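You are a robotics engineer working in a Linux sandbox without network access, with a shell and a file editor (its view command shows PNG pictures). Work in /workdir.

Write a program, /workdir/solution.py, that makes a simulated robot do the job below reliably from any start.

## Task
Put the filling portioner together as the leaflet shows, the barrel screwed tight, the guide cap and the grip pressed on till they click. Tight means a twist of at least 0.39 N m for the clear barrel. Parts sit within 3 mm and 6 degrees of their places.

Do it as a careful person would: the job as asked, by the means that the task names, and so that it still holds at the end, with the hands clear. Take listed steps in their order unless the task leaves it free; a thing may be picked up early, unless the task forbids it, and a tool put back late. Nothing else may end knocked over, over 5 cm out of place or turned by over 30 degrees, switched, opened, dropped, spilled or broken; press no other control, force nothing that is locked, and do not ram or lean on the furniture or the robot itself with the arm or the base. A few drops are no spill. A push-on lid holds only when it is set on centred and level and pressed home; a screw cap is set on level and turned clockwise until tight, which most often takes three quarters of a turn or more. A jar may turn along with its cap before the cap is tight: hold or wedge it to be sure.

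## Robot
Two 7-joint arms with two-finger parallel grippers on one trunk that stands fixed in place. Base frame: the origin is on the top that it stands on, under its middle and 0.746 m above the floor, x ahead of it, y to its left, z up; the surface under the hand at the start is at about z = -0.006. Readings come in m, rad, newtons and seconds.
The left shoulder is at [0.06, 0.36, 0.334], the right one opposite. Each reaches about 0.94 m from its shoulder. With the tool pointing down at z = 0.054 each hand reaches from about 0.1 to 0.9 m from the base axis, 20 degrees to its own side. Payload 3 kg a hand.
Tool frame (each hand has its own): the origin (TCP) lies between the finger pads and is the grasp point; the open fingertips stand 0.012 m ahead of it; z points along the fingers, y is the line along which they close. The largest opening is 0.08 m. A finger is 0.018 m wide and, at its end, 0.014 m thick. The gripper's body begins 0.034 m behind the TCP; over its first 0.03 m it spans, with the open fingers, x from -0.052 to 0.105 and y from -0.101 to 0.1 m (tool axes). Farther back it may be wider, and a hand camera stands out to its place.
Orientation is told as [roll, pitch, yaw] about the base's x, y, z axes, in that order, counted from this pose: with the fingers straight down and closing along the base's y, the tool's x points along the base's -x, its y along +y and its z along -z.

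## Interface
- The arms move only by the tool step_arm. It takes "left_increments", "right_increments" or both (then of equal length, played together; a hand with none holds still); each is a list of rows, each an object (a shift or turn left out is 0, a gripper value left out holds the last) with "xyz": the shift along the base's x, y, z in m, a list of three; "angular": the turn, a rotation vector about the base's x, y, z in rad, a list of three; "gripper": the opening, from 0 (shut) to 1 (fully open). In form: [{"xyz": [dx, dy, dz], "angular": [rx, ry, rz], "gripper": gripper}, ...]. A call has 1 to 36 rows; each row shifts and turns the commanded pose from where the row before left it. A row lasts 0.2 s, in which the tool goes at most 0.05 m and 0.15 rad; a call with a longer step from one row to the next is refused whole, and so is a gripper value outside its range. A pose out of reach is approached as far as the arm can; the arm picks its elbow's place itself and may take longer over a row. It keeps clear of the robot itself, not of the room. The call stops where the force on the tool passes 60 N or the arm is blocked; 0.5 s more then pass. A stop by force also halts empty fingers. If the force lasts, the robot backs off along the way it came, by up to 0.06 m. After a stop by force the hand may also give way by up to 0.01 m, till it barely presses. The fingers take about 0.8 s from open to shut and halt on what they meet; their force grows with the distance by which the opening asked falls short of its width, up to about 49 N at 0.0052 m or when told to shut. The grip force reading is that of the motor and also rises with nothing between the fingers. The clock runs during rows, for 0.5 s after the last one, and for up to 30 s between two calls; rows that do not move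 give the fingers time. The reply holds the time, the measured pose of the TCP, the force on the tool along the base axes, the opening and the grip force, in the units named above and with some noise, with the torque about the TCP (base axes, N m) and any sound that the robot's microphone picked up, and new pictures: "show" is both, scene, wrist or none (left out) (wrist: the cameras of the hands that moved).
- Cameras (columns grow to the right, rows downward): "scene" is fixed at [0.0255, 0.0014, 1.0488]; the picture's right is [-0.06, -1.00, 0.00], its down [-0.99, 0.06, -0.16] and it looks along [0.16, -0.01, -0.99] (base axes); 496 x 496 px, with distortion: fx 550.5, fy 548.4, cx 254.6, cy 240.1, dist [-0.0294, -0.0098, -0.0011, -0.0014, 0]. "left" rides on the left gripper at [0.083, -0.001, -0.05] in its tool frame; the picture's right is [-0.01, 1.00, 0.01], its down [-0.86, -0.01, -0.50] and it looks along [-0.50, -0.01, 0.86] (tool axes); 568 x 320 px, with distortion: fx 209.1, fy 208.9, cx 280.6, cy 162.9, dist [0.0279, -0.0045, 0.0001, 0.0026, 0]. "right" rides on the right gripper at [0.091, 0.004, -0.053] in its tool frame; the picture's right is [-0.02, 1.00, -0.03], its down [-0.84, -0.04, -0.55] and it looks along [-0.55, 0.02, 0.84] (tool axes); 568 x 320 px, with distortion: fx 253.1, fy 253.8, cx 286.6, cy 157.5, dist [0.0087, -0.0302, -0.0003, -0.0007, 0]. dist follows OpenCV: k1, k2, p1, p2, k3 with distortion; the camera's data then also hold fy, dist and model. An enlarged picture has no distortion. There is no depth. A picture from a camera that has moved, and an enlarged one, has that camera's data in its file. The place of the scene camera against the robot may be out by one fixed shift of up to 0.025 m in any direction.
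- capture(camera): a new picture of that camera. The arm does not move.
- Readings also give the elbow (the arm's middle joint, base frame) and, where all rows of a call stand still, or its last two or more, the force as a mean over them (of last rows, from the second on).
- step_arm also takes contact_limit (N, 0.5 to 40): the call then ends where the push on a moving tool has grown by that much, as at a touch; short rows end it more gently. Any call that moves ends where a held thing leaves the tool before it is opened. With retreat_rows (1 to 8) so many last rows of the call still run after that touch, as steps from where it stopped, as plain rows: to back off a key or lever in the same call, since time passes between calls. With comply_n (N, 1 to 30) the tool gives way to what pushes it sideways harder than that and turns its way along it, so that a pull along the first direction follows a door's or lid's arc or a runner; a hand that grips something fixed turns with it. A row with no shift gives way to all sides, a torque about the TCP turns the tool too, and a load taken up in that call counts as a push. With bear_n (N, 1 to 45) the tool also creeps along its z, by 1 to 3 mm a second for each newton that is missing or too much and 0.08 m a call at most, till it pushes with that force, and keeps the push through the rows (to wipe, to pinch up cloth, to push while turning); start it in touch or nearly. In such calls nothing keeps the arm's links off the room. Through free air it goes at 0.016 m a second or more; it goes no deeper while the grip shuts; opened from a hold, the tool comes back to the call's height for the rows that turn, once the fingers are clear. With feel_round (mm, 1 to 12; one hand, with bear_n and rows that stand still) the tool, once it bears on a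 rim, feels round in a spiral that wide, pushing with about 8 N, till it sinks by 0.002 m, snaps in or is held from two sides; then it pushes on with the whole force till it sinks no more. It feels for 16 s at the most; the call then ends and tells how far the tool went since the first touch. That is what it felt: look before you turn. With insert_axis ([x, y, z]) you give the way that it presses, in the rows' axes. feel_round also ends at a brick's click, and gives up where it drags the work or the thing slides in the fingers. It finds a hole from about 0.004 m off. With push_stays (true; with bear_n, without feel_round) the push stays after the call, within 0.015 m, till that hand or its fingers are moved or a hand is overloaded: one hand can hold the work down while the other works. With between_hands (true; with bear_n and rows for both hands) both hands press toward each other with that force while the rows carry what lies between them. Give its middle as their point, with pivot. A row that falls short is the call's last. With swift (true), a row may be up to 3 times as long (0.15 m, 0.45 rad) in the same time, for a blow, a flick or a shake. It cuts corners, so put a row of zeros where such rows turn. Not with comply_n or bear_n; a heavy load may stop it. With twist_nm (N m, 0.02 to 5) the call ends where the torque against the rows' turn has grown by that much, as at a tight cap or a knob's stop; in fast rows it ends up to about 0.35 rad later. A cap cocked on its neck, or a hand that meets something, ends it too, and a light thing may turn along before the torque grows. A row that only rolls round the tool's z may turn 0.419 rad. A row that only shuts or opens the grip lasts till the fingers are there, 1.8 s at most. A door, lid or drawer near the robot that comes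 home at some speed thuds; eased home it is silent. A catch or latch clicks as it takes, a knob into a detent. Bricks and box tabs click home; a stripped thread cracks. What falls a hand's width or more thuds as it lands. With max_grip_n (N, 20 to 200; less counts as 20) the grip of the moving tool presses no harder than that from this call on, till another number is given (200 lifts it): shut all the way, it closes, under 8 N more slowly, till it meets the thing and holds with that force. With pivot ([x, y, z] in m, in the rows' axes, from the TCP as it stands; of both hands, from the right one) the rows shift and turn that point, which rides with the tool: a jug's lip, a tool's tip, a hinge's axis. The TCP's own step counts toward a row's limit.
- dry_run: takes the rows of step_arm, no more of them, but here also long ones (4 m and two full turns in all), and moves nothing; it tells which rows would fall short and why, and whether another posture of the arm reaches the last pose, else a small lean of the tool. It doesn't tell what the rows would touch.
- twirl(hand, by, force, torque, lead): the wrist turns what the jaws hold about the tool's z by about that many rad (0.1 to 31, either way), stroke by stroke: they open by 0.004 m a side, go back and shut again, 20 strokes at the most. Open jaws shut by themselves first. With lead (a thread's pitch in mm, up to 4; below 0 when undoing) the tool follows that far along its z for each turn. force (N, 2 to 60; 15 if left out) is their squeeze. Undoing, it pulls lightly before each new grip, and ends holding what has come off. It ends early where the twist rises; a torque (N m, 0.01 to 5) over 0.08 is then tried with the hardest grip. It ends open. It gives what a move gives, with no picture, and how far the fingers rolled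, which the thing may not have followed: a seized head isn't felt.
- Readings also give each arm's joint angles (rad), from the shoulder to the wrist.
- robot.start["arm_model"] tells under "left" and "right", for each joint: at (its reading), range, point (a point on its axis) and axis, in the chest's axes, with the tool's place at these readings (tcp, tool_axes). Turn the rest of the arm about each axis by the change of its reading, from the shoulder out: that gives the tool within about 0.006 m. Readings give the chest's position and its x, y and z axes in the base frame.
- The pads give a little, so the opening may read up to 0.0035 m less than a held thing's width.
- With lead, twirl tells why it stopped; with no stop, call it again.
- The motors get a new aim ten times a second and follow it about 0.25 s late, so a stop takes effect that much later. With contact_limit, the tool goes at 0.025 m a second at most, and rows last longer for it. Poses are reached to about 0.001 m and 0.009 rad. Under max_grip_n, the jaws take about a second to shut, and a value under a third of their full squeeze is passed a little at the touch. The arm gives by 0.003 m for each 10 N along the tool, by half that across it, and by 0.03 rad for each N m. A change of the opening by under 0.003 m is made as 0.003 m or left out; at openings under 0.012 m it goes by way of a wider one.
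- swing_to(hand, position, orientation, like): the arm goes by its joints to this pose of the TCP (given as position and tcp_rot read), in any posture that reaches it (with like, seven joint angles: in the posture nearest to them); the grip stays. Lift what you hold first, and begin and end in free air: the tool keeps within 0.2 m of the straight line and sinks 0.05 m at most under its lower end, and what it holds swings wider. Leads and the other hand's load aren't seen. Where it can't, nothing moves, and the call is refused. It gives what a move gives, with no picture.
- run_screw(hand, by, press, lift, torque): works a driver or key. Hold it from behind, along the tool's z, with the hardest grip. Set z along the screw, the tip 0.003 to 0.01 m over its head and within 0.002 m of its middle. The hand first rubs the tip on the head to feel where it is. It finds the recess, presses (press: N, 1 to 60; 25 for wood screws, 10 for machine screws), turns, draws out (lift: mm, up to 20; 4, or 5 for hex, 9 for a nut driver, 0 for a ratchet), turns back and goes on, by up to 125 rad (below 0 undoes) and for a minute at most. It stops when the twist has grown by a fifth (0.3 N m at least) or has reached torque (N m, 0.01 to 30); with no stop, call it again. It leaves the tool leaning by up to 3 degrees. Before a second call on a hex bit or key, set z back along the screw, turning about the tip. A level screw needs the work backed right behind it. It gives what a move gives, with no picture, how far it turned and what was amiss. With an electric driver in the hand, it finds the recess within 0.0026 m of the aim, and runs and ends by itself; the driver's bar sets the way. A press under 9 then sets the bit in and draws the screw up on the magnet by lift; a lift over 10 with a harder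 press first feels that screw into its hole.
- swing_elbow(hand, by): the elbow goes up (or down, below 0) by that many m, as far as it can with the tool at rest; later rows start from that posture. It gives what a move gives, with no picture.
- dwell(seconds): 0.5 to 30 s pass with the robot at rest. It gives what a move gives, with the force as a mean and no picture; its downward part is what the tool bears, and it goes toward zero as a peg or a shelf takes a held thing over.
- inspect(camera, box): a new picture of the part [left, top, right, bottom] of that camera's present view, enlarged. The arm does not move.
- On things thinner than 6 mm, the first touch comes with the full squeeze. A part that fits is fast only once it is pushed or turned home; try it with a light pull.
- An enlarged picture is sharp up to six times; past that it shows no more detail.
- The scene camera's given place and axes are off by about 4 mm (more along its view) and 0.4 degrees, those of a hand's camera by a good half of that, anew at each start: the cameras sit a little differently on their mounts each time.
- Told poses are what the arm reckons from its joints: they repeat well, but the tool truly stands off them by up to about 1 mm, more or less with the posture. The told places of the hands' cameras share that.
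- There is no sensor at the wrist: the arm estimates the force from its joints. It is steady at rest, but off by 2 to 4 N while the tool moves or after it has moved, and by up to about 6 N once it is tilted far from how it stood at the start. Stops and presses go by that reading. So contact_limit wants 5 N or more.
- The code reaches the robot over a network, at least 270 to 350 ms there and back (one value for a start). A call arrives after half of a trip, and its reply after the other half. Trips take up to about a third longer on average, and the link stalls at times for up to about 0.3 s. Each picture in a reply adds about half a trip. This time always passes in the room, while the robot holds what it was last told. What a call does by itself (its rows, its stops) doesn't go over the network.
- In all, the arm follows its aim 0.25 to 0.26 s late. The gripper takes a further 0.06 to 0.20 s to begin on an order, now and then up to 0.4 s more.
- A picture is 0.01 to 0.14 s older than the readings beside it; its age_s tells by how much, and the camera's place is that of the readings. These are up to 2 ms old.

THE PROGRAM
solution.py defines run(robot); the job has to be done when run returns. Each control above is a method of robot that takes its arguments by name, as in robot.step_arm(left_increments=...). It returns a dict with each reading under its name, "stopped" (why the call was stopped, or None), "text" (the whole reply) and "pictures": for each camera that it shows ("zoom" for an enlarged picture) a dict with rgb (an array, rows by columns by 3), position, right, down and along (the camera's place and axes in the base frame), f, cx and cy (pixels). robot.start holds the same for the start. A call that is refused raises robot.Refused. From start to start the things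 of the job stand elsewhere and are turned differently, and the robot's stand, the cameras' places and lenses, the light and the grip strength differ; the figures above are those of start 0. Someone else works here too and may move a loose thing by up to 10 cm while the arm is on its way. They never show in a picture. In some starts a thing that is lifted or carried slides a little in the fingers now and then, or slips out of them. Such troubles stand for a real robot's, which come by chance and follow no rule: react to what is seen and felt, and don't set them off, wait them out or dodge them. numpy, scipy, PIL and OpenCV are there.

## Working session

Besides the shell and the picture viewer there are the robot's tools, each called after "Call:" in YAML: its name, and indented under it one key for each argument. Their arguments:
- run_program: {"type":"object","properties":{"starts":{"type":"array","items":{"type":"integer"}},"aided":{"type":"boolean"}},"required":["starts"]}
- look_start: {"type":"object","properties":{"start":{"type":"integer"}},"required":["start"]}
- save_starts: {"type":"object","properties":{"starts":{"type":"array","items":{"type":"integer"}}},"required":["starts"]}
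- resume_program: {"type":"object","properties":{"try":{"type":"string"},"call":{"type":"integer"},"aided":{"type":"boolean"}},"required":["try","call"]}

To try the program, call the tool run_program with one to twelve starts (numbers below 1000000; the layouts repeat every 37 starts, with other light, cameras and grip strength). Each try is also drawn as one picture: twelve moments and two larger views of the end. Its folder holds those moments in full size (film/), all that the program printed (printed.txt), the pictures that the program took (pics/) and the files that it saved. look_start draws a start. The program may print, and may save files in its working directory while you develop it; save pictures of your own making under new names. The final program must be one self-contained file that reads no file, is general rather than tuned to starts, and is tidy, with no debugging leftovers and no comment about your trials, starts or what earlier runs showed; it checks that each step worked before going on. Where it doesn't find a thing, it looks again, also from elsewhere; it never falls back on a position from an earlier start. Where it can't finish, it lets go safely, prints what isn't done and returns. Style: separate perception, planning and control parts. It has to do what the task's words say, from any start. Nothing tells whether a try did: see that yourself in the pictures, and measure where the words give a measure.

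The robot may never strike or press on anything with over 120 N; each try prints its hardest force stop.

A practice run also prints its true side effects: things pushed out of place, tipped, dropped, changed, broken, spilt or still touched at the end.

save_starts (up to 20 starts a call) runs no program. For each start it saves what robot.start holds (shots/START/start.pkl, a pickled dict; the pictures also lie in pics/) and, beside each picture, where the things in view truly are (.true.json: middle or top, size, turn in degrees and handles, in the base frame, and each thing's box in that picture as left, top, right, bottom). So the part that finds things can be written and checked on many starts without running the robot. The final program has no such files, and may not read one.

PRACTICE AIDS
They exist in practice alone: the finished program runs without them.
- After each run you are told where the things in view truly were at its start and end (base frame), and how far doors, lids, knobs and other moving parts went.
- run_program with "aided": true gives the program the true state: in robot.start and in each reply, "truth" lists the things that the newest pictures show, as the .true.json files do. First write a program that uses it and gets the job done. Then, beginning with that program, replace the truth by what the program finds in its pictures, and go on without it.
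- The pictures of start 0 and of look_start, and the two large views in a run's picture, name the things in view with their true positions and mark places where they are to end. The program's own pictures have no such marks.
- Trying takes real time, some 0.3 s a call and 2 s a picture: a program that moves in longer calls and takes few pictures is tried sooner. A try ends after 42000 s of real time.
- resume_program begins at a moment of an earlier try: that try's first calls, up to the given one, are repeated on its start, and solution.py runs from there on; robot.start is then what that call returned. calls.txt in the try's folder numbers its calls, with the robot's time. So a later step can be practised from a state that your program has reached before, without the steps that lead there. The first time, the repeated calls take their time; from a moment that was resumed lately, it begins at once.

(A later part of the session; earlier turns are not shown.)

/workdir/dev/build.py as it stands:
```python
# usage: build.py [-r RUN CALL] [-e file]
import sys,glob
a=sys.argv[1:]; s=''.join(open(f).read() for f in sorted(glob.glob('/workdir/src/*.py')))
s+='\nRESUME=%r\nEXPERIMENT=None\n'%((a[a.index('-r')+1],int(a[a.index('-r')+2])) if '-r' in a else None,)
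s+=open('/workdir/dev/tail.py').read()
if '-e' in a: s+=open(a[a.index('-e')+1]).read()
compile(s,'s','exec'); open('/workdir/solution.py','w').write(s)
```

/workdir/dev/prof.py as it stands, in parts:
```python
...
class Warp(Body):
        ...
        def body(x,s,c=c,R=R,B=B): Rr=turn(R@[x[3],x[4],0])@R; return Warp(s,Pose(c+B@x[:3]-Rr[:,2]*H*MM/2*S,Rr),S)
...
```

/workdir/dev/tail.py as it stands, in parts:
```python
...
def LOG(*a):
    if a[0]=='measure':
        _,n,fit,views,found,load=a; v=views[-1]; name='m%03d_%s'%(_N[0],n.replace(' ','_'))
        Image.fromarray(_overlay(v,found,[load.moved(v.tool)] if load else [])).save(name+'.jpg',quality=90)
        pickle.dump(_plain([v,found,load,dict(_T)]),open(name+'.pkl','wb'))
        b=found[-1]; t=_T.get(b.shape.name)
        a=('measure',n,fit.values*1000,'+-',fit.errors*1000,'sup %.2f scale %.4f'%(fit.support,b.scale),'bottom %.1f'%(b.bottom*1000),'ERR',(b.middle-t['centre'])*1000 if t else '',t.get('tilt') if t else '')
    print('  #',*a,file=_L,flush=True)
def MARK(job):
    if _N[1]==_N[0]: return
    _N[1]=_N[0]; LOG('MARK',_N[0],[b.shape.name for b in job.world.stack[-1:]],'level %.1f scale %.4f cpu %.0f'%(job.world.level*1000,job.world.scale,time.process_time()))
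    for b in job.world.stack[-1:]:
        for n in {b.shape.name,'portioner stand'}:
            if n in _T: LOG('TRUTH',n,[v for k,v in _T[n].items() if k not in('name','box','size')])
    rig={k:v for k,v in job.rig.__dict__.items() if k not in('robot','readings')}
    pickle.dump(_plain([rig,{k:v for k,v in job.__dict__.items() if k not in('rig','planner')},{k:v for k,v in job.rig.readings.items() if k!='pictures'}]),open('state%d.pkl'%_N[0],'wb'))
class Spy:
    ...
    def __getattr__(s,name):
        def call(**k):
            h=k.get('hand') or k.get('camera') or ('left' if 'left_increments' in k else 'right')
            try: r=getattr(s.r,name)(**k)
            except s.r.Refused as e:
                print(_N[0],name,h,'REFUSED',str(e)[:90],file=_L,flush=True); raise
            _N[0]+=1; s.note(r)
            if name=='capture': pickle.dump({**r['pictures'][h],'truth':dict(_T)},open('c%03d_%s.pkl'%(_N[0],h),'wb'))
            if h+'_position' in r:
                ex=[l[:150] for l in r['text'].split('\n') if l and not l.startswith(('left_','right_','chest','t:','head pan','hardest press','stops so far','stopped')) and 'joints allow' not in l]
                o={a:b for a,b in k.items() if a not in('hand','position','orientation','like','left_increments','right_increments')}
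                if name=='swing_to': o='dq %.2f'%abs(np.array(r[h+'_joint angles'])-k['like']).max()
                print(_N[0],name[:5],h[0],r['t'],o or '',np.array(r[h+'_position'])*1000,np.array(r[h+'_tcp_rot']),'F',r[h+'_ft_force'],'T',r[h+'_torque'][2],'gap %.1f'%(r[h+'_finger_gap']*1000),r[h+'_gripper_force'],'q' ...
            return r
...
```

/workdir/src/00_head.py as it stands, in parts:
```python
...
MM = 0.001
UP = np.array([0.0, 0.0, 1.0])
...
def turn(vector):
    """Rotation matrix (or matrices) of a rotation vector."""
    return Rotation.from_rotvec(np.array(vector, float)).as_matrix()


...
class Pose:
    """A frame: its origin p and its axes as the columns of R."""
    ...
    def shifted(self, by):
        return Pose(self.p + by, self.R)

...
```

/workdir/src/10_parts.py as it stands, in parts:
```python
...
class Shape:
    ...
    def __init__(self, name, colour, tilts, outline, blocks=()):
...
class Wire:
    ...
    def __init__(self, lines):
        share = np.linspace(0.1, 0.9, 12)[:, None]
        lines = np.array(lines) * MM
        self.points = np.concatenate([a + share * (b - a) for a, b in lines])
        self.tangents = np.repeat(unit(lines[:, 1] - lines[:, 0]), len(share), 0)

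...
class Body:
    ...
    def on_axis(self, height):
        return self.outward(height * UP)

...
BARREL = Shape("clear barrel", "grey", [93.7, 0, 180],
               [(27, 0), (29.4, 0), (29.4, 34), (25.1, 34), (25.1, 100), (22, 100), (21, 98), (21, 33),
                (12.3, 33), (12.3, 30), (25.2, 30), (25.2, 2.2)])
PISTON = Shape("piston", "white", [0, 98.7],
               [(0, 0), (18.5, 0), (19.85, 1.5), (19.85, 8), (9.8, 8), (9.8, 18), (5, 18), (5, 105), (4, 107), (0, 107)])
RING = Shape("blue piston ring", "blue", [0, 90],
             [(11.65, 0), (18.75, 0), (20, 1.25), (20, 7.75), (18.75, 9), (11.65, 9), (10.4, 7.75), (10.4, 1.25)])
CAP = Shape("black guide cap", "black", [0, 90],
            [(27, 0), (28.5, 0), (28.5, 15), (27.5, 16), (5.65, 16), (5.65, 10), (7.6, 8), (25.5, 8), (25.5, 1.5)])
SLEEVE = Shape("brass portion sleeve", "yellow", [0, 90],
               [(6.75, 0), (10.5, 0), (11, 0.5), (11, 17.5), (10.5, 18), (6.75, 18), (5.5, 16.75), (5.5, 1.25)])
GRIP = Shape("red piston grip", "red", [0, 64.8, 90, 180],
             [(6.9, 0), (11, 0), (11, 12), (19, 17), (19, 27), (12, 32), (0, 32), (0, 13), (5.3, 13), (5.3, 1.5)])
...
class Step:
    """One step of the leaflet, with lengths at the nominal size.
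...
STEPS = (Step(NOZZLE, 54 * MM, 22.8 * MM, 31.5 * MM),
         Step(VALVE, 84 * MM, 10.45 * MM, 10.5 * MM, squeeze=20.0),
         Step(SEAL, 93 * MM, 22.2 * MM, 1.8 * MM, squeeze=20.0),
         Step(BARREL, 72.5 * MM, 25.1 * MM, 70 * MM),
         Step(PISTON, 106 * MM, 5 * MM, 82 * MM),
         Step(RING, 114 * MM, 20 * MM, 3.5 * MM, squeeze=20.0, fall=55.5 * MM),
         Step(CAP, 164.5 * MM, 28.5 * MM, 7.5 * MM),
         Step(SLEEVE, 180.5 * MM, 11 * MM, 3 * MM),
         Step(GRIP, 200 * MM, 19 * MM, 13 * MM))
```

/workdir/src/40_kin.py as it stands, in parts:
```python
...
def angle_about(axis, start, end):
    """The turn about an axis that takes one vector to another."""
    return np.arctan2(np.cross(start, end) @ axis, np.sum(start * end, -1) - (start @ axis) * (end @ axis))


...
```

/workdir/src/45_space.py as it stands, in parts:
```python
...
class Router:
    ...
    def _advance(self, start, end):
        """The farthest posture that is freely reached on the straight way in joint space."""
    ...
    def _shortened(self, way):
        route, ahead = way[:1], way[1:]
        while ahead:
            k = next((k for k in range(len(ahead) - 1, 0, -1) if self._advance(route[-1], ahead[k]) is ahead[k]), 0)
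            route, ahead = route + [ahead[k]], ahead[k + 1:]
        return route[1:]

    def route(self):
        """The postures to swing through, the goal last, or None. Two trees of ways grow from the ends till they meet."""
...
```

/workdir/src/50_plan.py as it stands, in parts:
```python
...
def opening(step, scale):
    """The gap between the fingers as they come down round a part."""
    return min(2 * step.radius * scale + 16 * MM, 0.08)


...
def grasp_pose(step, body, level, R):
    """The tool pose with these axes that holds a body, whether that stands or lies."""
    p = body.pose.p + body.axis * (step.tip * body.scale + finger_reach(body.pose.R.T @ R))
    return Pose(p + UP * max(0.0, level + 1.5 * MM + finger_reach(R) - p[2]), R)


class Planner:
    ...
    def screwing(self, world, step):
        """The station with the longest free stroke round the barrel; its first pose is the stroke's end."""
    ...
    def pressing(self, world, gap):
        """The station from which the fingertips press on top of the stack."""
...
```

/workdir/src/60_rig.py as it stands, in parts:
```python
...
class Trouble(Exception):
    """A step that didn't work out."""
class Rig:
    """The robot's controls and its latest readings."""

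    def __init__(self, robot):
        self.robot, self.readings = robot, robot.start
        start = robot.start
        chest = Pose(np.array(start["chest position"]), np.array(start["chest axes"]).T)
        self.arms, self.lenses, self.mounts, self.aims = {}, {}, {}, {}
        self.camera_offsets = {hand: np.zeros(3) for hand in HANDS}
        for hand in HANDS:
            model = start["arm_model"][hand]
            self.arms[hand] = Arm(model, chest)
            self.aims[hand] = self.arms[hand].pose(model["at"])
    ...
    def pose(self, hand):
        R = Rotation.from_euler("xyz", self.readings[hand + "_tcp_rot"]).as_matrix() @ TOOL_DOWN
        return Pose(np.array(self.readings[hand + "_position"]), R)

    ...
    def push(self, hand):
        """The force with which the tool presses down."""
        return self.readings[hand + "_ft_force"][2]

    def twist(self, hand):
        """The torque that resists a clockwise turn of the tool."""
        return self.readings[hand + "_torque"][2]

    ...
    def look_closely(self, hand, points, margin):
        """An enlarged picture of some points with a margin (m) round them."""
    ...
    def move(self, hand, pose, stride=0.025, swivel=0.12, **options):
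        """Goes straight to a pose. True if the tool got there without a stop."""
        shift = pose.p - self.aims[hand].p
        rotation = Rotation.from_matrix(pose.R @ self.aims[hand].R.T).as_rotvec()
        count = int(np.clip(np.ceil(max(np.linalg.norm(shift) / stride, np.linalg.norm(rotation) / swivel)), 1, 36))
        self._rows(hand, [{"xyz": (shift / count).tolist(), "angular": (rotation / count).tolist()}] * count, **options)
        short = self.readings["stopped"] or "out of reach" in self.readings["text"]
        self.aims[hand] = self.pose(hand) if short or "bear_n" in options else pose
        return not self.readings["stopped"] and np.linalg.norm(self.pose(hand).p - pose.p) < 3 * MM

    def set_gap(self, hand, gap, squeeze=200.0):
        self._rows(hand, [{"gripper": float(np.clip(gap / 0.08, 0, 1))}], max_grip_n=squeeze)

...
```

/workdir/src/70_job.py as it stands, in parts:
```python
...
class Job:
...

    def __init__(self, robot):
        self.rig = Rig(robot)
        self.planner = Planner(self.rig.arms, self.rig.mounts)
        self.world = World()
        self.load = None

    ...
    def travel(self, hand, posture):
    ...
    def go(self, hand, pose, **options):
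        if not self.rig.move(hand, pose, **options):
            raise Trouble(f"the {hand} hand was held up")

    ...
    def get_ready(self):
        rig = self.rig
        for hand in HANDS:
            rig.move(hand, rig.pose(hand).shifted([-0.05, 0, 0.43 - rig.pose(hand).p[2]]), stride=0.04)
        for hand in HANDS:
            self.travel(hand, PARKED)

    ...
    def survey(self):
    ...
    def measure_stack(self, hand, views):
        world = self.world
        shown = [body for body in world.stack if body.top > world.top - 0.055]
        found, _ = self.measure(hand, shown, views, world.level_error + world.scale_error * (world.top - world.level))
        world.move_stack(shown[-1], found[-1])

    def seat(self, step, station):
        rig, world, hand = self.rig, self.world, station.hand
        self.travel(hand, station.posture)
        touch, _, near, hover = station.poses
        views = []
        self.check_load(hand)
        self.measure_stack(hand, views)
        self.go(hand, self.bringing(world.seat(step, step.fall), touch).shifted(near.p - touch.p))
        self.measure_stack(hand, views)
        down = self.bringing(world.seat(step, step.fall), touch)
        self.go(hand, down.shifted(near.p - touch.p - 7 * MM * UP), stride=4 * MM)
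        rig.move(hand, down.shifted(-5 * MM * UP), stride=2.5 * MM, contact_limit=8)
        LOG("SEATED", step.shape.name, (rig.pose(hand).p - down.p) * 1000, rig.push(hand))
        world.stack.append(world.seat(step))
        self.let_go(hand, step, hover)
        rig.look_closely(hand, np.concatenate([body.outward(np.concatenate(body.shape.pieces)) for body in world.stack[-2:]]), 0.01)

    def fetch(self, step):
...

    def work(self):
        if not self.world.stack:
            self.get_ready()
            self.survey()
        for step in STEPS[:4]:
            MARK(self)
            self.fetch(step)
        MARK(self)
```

```bash
cd /workdir && grep "^196" runs/020_start31/log.txt | cut -c100-500; grep -h "meet the" runs/0*/log.txt | grep -o "the arm would meet[^;]*\|would meet[^;]*" | sort | uniq -c; grep swing runs/018_start31/log.txt | tail -8
ls runs/020_start31/film
```

```text
9 gap 48.2 55.8 q [ 2.3  0.9 -1.3  2.2  1.1  1.   2.1]  right hand out of reach, approached as far as the arm can: row 3 (row 3: the arm would meet the robot's body; short by 0.0 m and 0.0 rad)
     10 the arm would meet the other arm
     24 the arm would meet the robot's body
99 swing l 194.9 dq 0.03 [465.8 439.8 618.4] [ 0.07 -0.16 -2.41] F [1.9, 0.6, -1.3] T 0.01 gap 59.8 0.0 q [-0.1 -0.3 -0.2  1.6  0.1  1.9 -2.6] 
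100 swing l 197.5 dq 0.00 [450.4 480.3 120.4] [ 0.   -0.3  -2.38] F [1.0, 0.9, -1.6] T 0.01 gap 59.8 0.2 q [-0.3  0.1 -0.1  2.5  0.2  0.8 -2.9] 
108 swing l 210.4 dq 0.05 [531.5 471.1 616.7] [-0.28  0.21 -3.08] F [1.6, 2.9, -3.2] T 0.04 gap 47.9 56.6 q [-0.5 -0.3  0.3  1.8 -0.2  1.4 -3.3] 
109 swing l 215.3 dq 0.03 [407.9 -13.1 383.5] [-0.37  0.61 -1.42] F [3.5, 1.7, -4.8] T 0.17 gap 47.9 57.2 q [ 0.8  0.3  0.   1.5 -0.   2.  -0.5] 
110 swing l 217.4 dq 0.03 [326.  -56.2 146.8] [-0.03  1.33 -1.08] F [3.3, 2.0, -4.9] T 0.42 gap 47.9 57.3 q [ 1.   1.  -0.   1.2 -0.   2.3 -0. ] 
116 swing l 229.2 dq 0.00 [382.2 360.1 695.3] [ 0.   -0.04 -0.01] F [1.9, 0.5, -1.2] T -0.05 gap 65.2 0.0 q [ 0.  -0.5 -0.   1.6 -0.   2.  -0. ] 
117 swing r 232.2 dq 0.04 [325.9 -55.2 180.4] [-0.   -0.    0.78] F [1.4, -0.1, 0.6] T -0.07 gap 36.0 0.0 q [ 0.8 -0.2  0.1  2.7  0.   0.6  0.1] 
125 swing r 245.0 dq 0.20 [309.5 104.6 246.3] [ 0.   -0.    1.04] F [0.6, -1.3, -1.1] T -0.12 gap 47.9 56.5 q [ 0.9  0.   0.2  2.2 -0.   0.8  0. ] 
00_256s.png
01_271s.png
02_271s.png
03_288s.png
04_304s.png
05_304s.png
06_320s.png
07_320s.png
08_337s.png
09_356s.png
10_356s.png
11_372s.png
```

View /workdir/runs/020_start31/film.png

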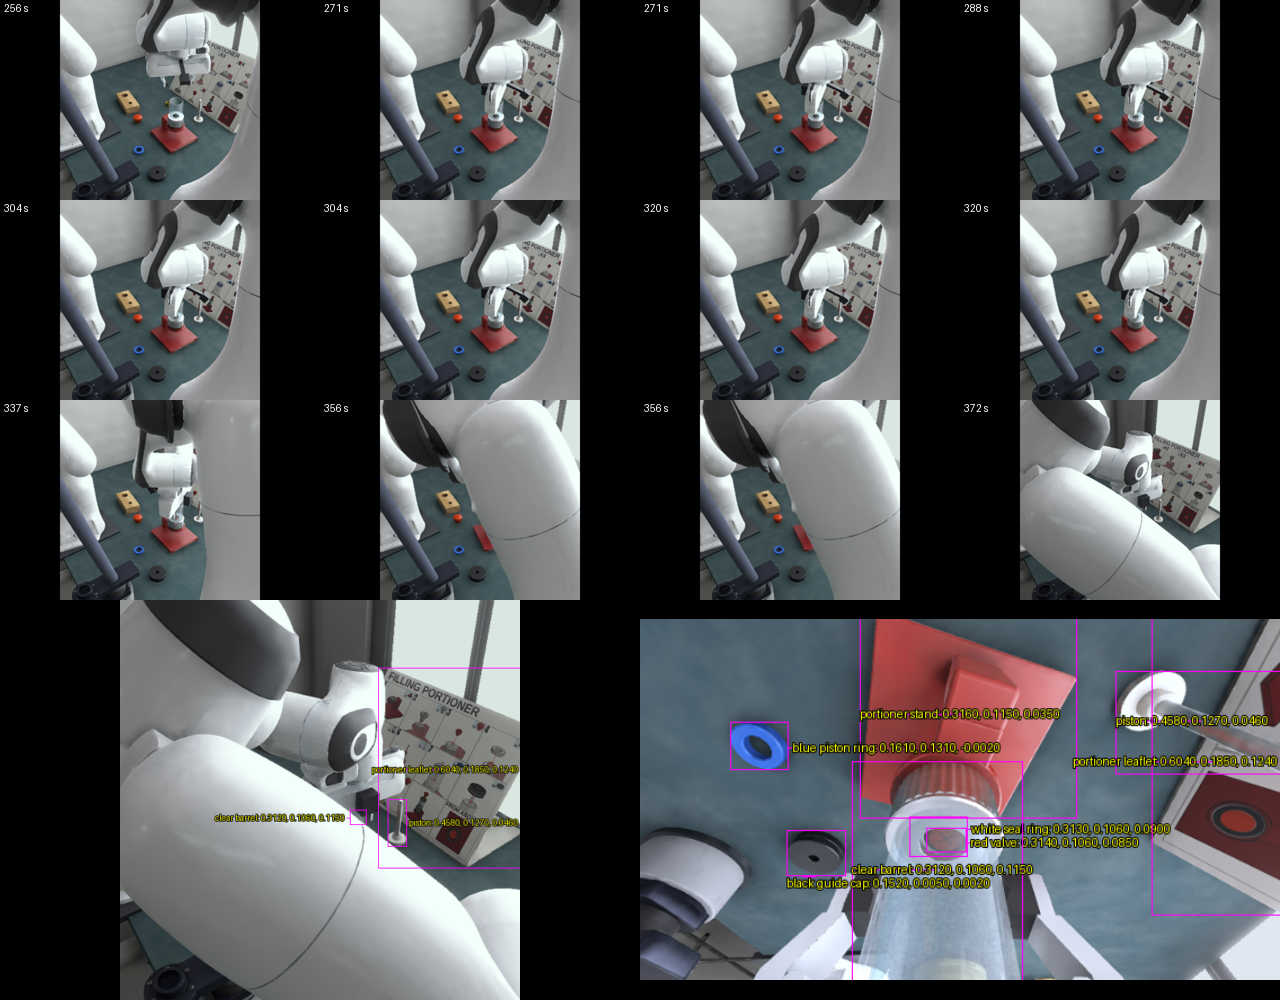

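```bash
cd /workdir && python3 - <<'E'
s=open('src/10_parts.py').read()
s=s.replace("Step(BARREL, 72.5 * MM, 25.1 * MM, 70 * MM)","Step(BARREL, 74 * MM, 25.1 * MM, 70 * MM, fall=8 * MM)").replace("Step(PISTON, 106","Step(PISTON, 107").replace("Step(RING, 114","Step(RING, 115").replace("fall=55.5","fall=56")
s=s.replace("Step(CAP, 164.5","Step(CAP, 166").replace("Step(SLEEVE, 180.5","Step(SLEEVE, 182").replace("Step(GRIP, 200","Step(GRIP, 201")
open('src/10_parts.py','w').write(s)

s=open('src/45_space.py').read()
s=s.replace('''        return route[1:]
''','''        for k, share in itertools.product(list(range(1, len(route) - 1)) * 2, (0.6, 0.3, 0.15)):
            via = route[k] + share * ((route[k - 1] + route[k + 1]) / 2 - route[k])
            if self._advance(route[k - 1], via) is via and self._advance(route[k + 1], via) is via:
                route[k] = via
        return route[1:]
''')
open('src/45_space.py','w').write(s)

s=open('src/60_rig.py').read()
old=s[s.index('        short = self.readings["stopped"]'):s.index("    def set_gap")]
new='''        reached = self.pose(hand)
        there = np.linalg.norm(reached.p - pose.p) < 2 * MM and np.trace(reached.R.T @ pose.R) > 2.999
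        if self.readings["stopped"] or "out of reach" in self.readings["text"]:
            self.aims[hand] = reached
            return there and not self.readings["stopped"]
        if "bear_n" in options:
            self.aims[hand] = pose.shifted((reached.p[2] - pose.p[2] - self.GIVE * self.push(hand)) * UP)
            return True
        self.aims[hand] = pose if there or self.push(hand) > 8 else reached
        return there

'''
s=s.replace(old,new).replace('''latest readings."""
''','''latest readings."""

    GIVE = 0.3 * MM
''')
open('src/60_rig.py','w').write(s)

s=open('src/70_job.py').read()
old=s[s.index("    def work(self):"):]
new='''    # ---- fastening

    def approach_stack(self, station, gap):
        if station is None:
            raise Trouble("no hand can get at the portioner")
        hand, views = station.hand, []
        self.travel(hand, station.posture)
        self.rig.set_gap(hand, gap)
        self.measure_stack(hand, views)
        self.go(hand, station.poses[-2])
        self.measure_stack(hand, views)

    def turn_barrel(self, hand, angle):
        """One clockwise stroke. Bearing down keeps the stand from turning along. True once the barrel is tight."""
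        rig = self.rig

        def turned(by):
            return Pose(rig.aims[hand].p, turn(-by * UP) @ rig.aims[hand].R)

        idle, end = rig.twist(hand), turned(angle)
        rig.set_gap(hand, 0.0)
        rig.move(hand, turned(0.03), swivel=0.01, bear_n=22)
        if rig.move(hand, turned(angle - 0.03), swivel=0.07, bear_n=22, twist_nm=0.4):
            return False
        while angle_about(-UP, rig.aims[hand].R[:, 0], end.R[:, 0]) > 0:
            rig.move(hand, turned(0.04), swivel=0.015, bear_n=35)
            if rig.twist(hand) - idle > self.TIGHT:
                return True
        return False

    def screw_on(self, step):
        rig, world = self.rig, self.world
        station, stroke = self.planner.screwing(world, step)
        self.approach_stack(station, opening(step, world.scale))
        hand, hover = station.hand, station.poses[-1]
        grasp = grasp_pose(step, world.stack[-1], world.level, hover.R)
        self.go(hand, grasp, stride=5 * MM, contact_limit=10)
        for _ in range(int(20 / stroke) + 1):
            tight = self.turn_barrel(hand, stroke)
            end = rig.pose(hand)
            rig.move(hand, end, stride=3 * MM)
            rig.set_gap(hand, opening(step, world.scale))
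            if tight:
                break
            grasp = grasp.shifted((end.p - grasp.p) * [0.5, 0.5, 1.0])
            rig.move(hand, grasp, swivel=0.14)
        self.go(hand, end.shifted((hover.p[2] - end.p[2]) * UP))
        world.stack[-1] = world.seat(step)

    def press_home(self, step):
        rig, world = self.rig, self.world
        gap = 0.018 if step.shape is CAP else 0.0
        station = self.planner.pressing(world, gap)
        self.approach_stack(station, gap)
        hand, touch = station.hand, station.poses[0]
        top = world.stack[-1].on_axis(step.shape.height)
        touch = Pose(top + 0.012 * UP, touch.R)
        self.go(hand, touch.shifted(0.035 * UP))
        rig.move(hand, touch.shifted(-0.005 * UP), stride=2.5 * MM, contact_limit=8)
        LOG("TOUCH", (rig.pose(hand).p - touch.p) * 1000)
        for _ in range(16):
            rig.move(hand, rig.aims[hand].shifted(-2.5 * MM * UP), stride=1.3 * MM)
            if rig.push(hand) > 46:
                break
        rig.move(hand, station.poses[-1])
        rig.look_closely(hand, np.concatenate([body.points for body in world.stack[-2:]]), 0.01)

    def work(self):
        if not self.world.stack:
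            self.get_ready()
            self.survey()
        for step in STEPS[len(self.world.stack) - 1:]:
            MARK(self)
            self.fetch(step)
            if step.shape is BARREL:
                MARK(self)
                self.screw_on(step)
            if step.shape in (CAP, GRIP):
                MARK(self)
                self.press_home(step)
        MARK(self)

'''
s=s.replace(old,new).replace("    def __init__(self, robot):","    TIGHT = 0.8\n\n    def __init__(self, robot):")
s=s.replace("world.stack.append(world.seat(step))","world.stack.append(world.seat(step, step.fall * (step.shape is not RING)))")
open('src/70_job.py','w').write(s)
E
cat > dev/x1.py <<'E'
def EXPERIMENT(job):
    job.world.stack[-1]=job.world.seat(STEPS[3],0.008)
    job.screw_on(STEPS[3]); job.work()
E
python3 dev/build.py -r 018_start31 134 -e dev/x1.py
cat > dev/lg.sh <<'E'
sed -e 's/ q \[[^]]*\]//' -e "s/{'max_grip_n': 200.0} //" -e 's/ +- \[[^]]*\]//' -e 's/ (\(left\|right\) hand)//' -e 's/; the commanded.*//' -e 's/step_ //' -e 's/  */ /g' -e 's/the force on the tool changed by as much as was asked/touch/' -e 's/the torque grew by the amount asked/twist/' "$@"
E
sed -i "s/(r\['stopped'\] or '')\[:130\],\*ex/*ex,(r['stopped'] or '')[:130]/" dev/tail.py; python3 dev/build.py -r 018_start31 134 -e dev/x1.py
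```

```text
(no output)
```

Call:
resume_program:
  try: "018_start31"
  call: 134
  aided: true

```text
start 31: the program ran to its end; ended at 367 s after 39 calls; force stops 0; side effects: none; picture: runs/021_start31/film.png
truly, at the start (base frame, m): portioner stand middle [0.31, 0.113, 0.035], turned -3.0 degrees; red valve middle [0.355, 0.297, 0.003], turned 29.0 degrees; white seal ring middle [0.623, 0.543, -0.002], turned 148.0 degrees; piston middle [0.458, 0.127, 0.046], turned 179.0 degrees; blue piston ring middle [0.161, 0.131, -0.002], turned -118.0 degrees; brass portion sleeve middle [0.42, 0.288, 0.003], turned 176.0 degrees; clear barrel middle [0.408, 0.438, 0.021], turned 44.0 degrees; black guide cap middle [0.152, 0.005, 0.002], turned 30.0 degrees; red piston grip middle [0.249, 0.274, 0.009], turned 1.0 degrees; portioner leaflet middle [0.604, 0.185, 0.124], turned -91.0 degrees; drying block middle [0.277, 0.404, 0.01], turned -100.0 degrees
truly, at the end (base frame, m): portioner stand middle [0.31, 0.113, 0.035], turned -2.0 degrees; red valve middle [0.311, 0.103, 0.085], turned -43.0 degrees; white seal ring middle [0.311, 0.103, 0.09], turned -59.0 degrees; piston middle [0.458, 0.127, 0.046], turned 179.0 degrees; blue piston ring middle [0.161, 0.131, -0.002], turned -118.0 degrees; brass portion sleeve middle [0.42, 0.288, 0.003], turned 176.0 degrees; clear barrel middle [0.31, 0.103, 0.115], turned 1.0 degrees; black guide cap middle [0.152, 0.005, 0.002], turned 30.0 degrees; red piston grip middle [0.249, 0.274, 0.009], turned 1.0 degrees; portioner leaflet middle [0.604, 0.185, 0.124], turned -91.0 degrees; drying block middle [0.277, 0.404, 0.01], turned -100.0 degrees
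EXC Trouble('the right hand was held up')
```

```bash
cd /workdir && sh dev/lg.sh runs/021_start31/log.txt | grep "#\|bear\|stopped\|heard\|Trouble" | cut -c1-170
```

```text
 # measure clear barrel [-0.81 0.98 0.04 0.06 -0. ] sup 0.96 scale 0.9708 bottom 74.0 ERR [0.65 1.27 0.57] 0
 # measure clear barrel [ 0.13 -0.12 0.39 -2.22 0. ] sup 0.91 scale 0.9686 bottom 74.5 ERR [0.78 1.15 0.96] 0
142 r 271.6 {'bear_n': 22} [311.1 103.8 153.8] [ 0. 0. -2.91] F [-2.1, -10.1, 23.7] T -0.05 gap 47.9 56.7 
143 r 279.2 {'bear_n': 22, 'twist_nm': 0.4} [309.5 102.6 152.3] [0. 0. 1.01] F [-7.2, -13.6, 22.5] T 0.04 gap 47.9 57.4 
148 r 289.9 {'bear_n': 22} [309.6 103.1 151.6] [ 0. 0. -2.9] F [-3.2, -6.7, 23.4] T -0.14 gap 48.2 57.1 
149 r 298.5 {'bear_n': 22, 'twist_nm': 0.4} [310.6 103.8 150. ] [-0. 0. 1.01] F [-2.5, -7.1, 22.8] T 0.01 gap 48.2 56.8 
154 r 310.1 {'bear_n': 22} [310. 103.5 147.2] [ 0. 0. -2.9] F [-4.4, -7.9, 23.0] T -0.1 gap 48.2 56.9 
155 r 317.7 {'bear_n': 22, 'twist_nm': 0.4} [310.2 103.3 145.8] [0. 0. 1.01] F [-3.4, -4.6, 22.0] T 0.01 gap 48.2 57.3 
160 r 329.4 {'bear_n': 22} [310.4 102.9 143.2] [ 0. 0. -2.91] F [-4.8, -8.0, 24.5] T -0.09 gap 48.6 57.1 
161 r 337.0 {'bear_n': 22, 'twist_nm': 0.4} [310.5 103. 141.6] [-0. -0. 1.01] F [-5.8, -6.4, 21.6] T -0.01 gap 48.6 56.6 
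166 r 349.0 {'bear_n': 22} [310.6 103.4 139.7] [ 0. 0. -2.91] F [-4.2, -6.9, 19.2] T -0.04 gap 48.6 57.5 
167 r 356.2 {'bear_n': 22, 'twist_nm': 0.4} [309.9 102. 138.5] [0. 0. 1.24] F [0.1, -1.5, 2.2] T -0.42 gap 48.6 56.9 stopped in row 33: twist
168 r 357.8 {'bear_n': 35} [309.9 102.1 138.3] [-0. -0. 1.24] F [-6.2, -16.4, 35.9] T 0.56 gap 48.6 57.1 
169 r 359.2 {'bear_n': 35} [309.9 102.3 138.2] [-0.01 -0. 1.2 ] F [-7.6, -13.2, 34.3] T 0.55 gap 48.6 57.1 
170 r 360.7 {'bear_n': 35} [310. 103.2 138. ] [-0.01 -0.01 1.16] F [-6.8, -10.9, 33.6] T 0.68 gap 48.6 57.1 
 # Traceback (most recent call last):
 raise Trouble(f"the {hand} hand was held up")
<run_path>.Trouble: the right hand was held up
```

```bash
cd /workdir && wc -l src/*.py dev/*.py && sh dev/lg.sh runs/021_start31/log.txt | tail -30
```

```text
    80 src/00_head.py
   214 src/10_parts.py
   167 src/20_see.py
   264 src/30_survey.py
    52 src/35_measure.py
    47 src/38_world.py
   106 src/40_kin.py
   153 src/45_space.py
   214 src/50_plan.py
   117 src/60_rig.py
   252 src/70_job.py
    52 dev/base.py
     7 dev/build.py
    24 dev/diag.py
    18 dev/e1.py
    45 dev/e2.py
    45 dev/e3.py
    45 dev/e3b.py
    58 dev/e4.py
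    29 dev/e5.py
    29 dev/e6.py
    10 dev/fing.py
    18 dev/fing2.py
    36 dev/fing3.py
    28 dev/lib.py
    67 dev/prof.py
    21 dev/seg0.py
    17 dev/t_find.py
    11 dev/t_floor.py
    16 dev/t_kin.py
    15 dev/t_map.py
     8 dev/t_mask.py
    34 dev/t_plan.py
     5 dev/t_self.py
    10 dev/t_show.py
    61 dev/tail.py
     9 dev/unplain.py
     3 dev/x1.py
     9 dev/x2.py
  2396 total
158 r 325.8 [310.4 102.5 143.1] [-0. -0. -2.88] F [-0.4, 0.5, 0.0] T -0.13 gap 65.2 0.0 
159 r 327.8 [310.3 102.9 143.3] [-0. 0. -2.88] F [0.0, 0.0, 0.8] T -0.2 gap 48.6 56.8 
160 r 329.4 {'bear_n': 22} [310.4 102.9 143.2] [ 0. 0. -2.91] F [-4.8, -8.0, 24.5] T -0.09 gap 48.6 57.1 
161 r 337.0 {'bear_n': 22, 'twist_nm': 0.4} [310.5 103. 141.6] [-0. -0. 1.01] F [-5.8, -6.4, 21.6] T -0.01 gap 48.6 56.6 
162 r 338.6 [310.5 103. 141.6] [-0. -0.01 1.01] F [-2.3, -1.8, 9.3] T -0.01 gap 48.6 57.2 
163 r 340.6 [310.5 103. 141.5] [-0. -0.01 1.01] F [-0.5, 0.7, 1.3] T -0.05 gap 64.4 0.1 
164 r 345.1 [310.6 103.3 139.7] [ 0. 0. -2.88] F [0.6, -0.6, 1.1] T -0.24 gap 64.4 0.1 
165 r 347.4 [310.6 103.4 139.7] [ 0. 0. -2.88] F [0.1, -0.7, 1.9] T -0.28 gap 48.6 56.8 
166 r 349.0 {'bear_n': 22} [310.6 103.4 139.7] [ 0. 0. -2.91] F [-4.2, -6.9, 19.2] T -0.04 gap 48.6 57.5 
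167 r 356.2 {'bear_n': 22, 'twist_nm': 0.4} [309.9 102. 138.5] [0. 0. 1.24] F [0.1, -1.5, 2.2] T -0.42 gap 48.6 56.9 stopped in row 33: twist
168 r 357.8 {'bear_n': 35} [309.9 102.1 138.3] [-0. -0. 1.24] F [-6.2, -16.4, 35.9] T 0.56 gap 48.6 57.1 
169 r 359.2 {'bear_n': 35} [309.9 102.3 138.2] [-0.01 -0. 1.2 ] F [-7.6, -13.2, 34.3] T 0.55 gap 48.6 57.1 
170 r 360.7 {'bear_n': 35} [310. 103.2 138. ] [-0.01 -0.01 1.16] F [-6.8, -10.9, 33.6] T 0.68 gap 48.6 57.1 
171 r 362.3 [310. 103.2 137.8] [-0.01 -0.01 1.16] F [-3.4, -3.6, 9.8] T -0.67 gap 48.6 57.0 
172 r 364.6 [310.1 103.2 137.7] [-0.01 -0.01 1.16] F [0.3, -0.1, -0.1] T -0.06 gap 64.4 0.1 
173 r 366.6 [309.9 103.6 255.4] [-0.01 -0.01 1.17] F [0.1, 0.6, -1.0] T -0.18 gap 64.4 0.0 
 # Traceback (most recent call last):
 File "solution.py", line 1728, in run
 try: (EXPERIMENT or Job.work)(job)
 ~~~~~~~~~~~~~~~~~~~~~~~~^^^^^
 File "solution.py", line 1733, in EXPERIMENT
 job.screw_on(STEPS[3]); job.work()
 ~~~~~~~~~~~~^^^^^^^^^^
 File "solution.py", line 1631, in screw_on
 self.go(hand, end.shifted((hover.p[2] - end.p[2]) * UP))
 ~~~~~~~^^^^^^^^^^^^^^^^^^^^^^^^^^^^^^^^^^^^^^^^^^^^^^^^^
 File "solution.py", line 1451, in go
 raise Trouble(f"the {hand} hand was held up")
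<run_path>.Trouble: the right hand was held up
```

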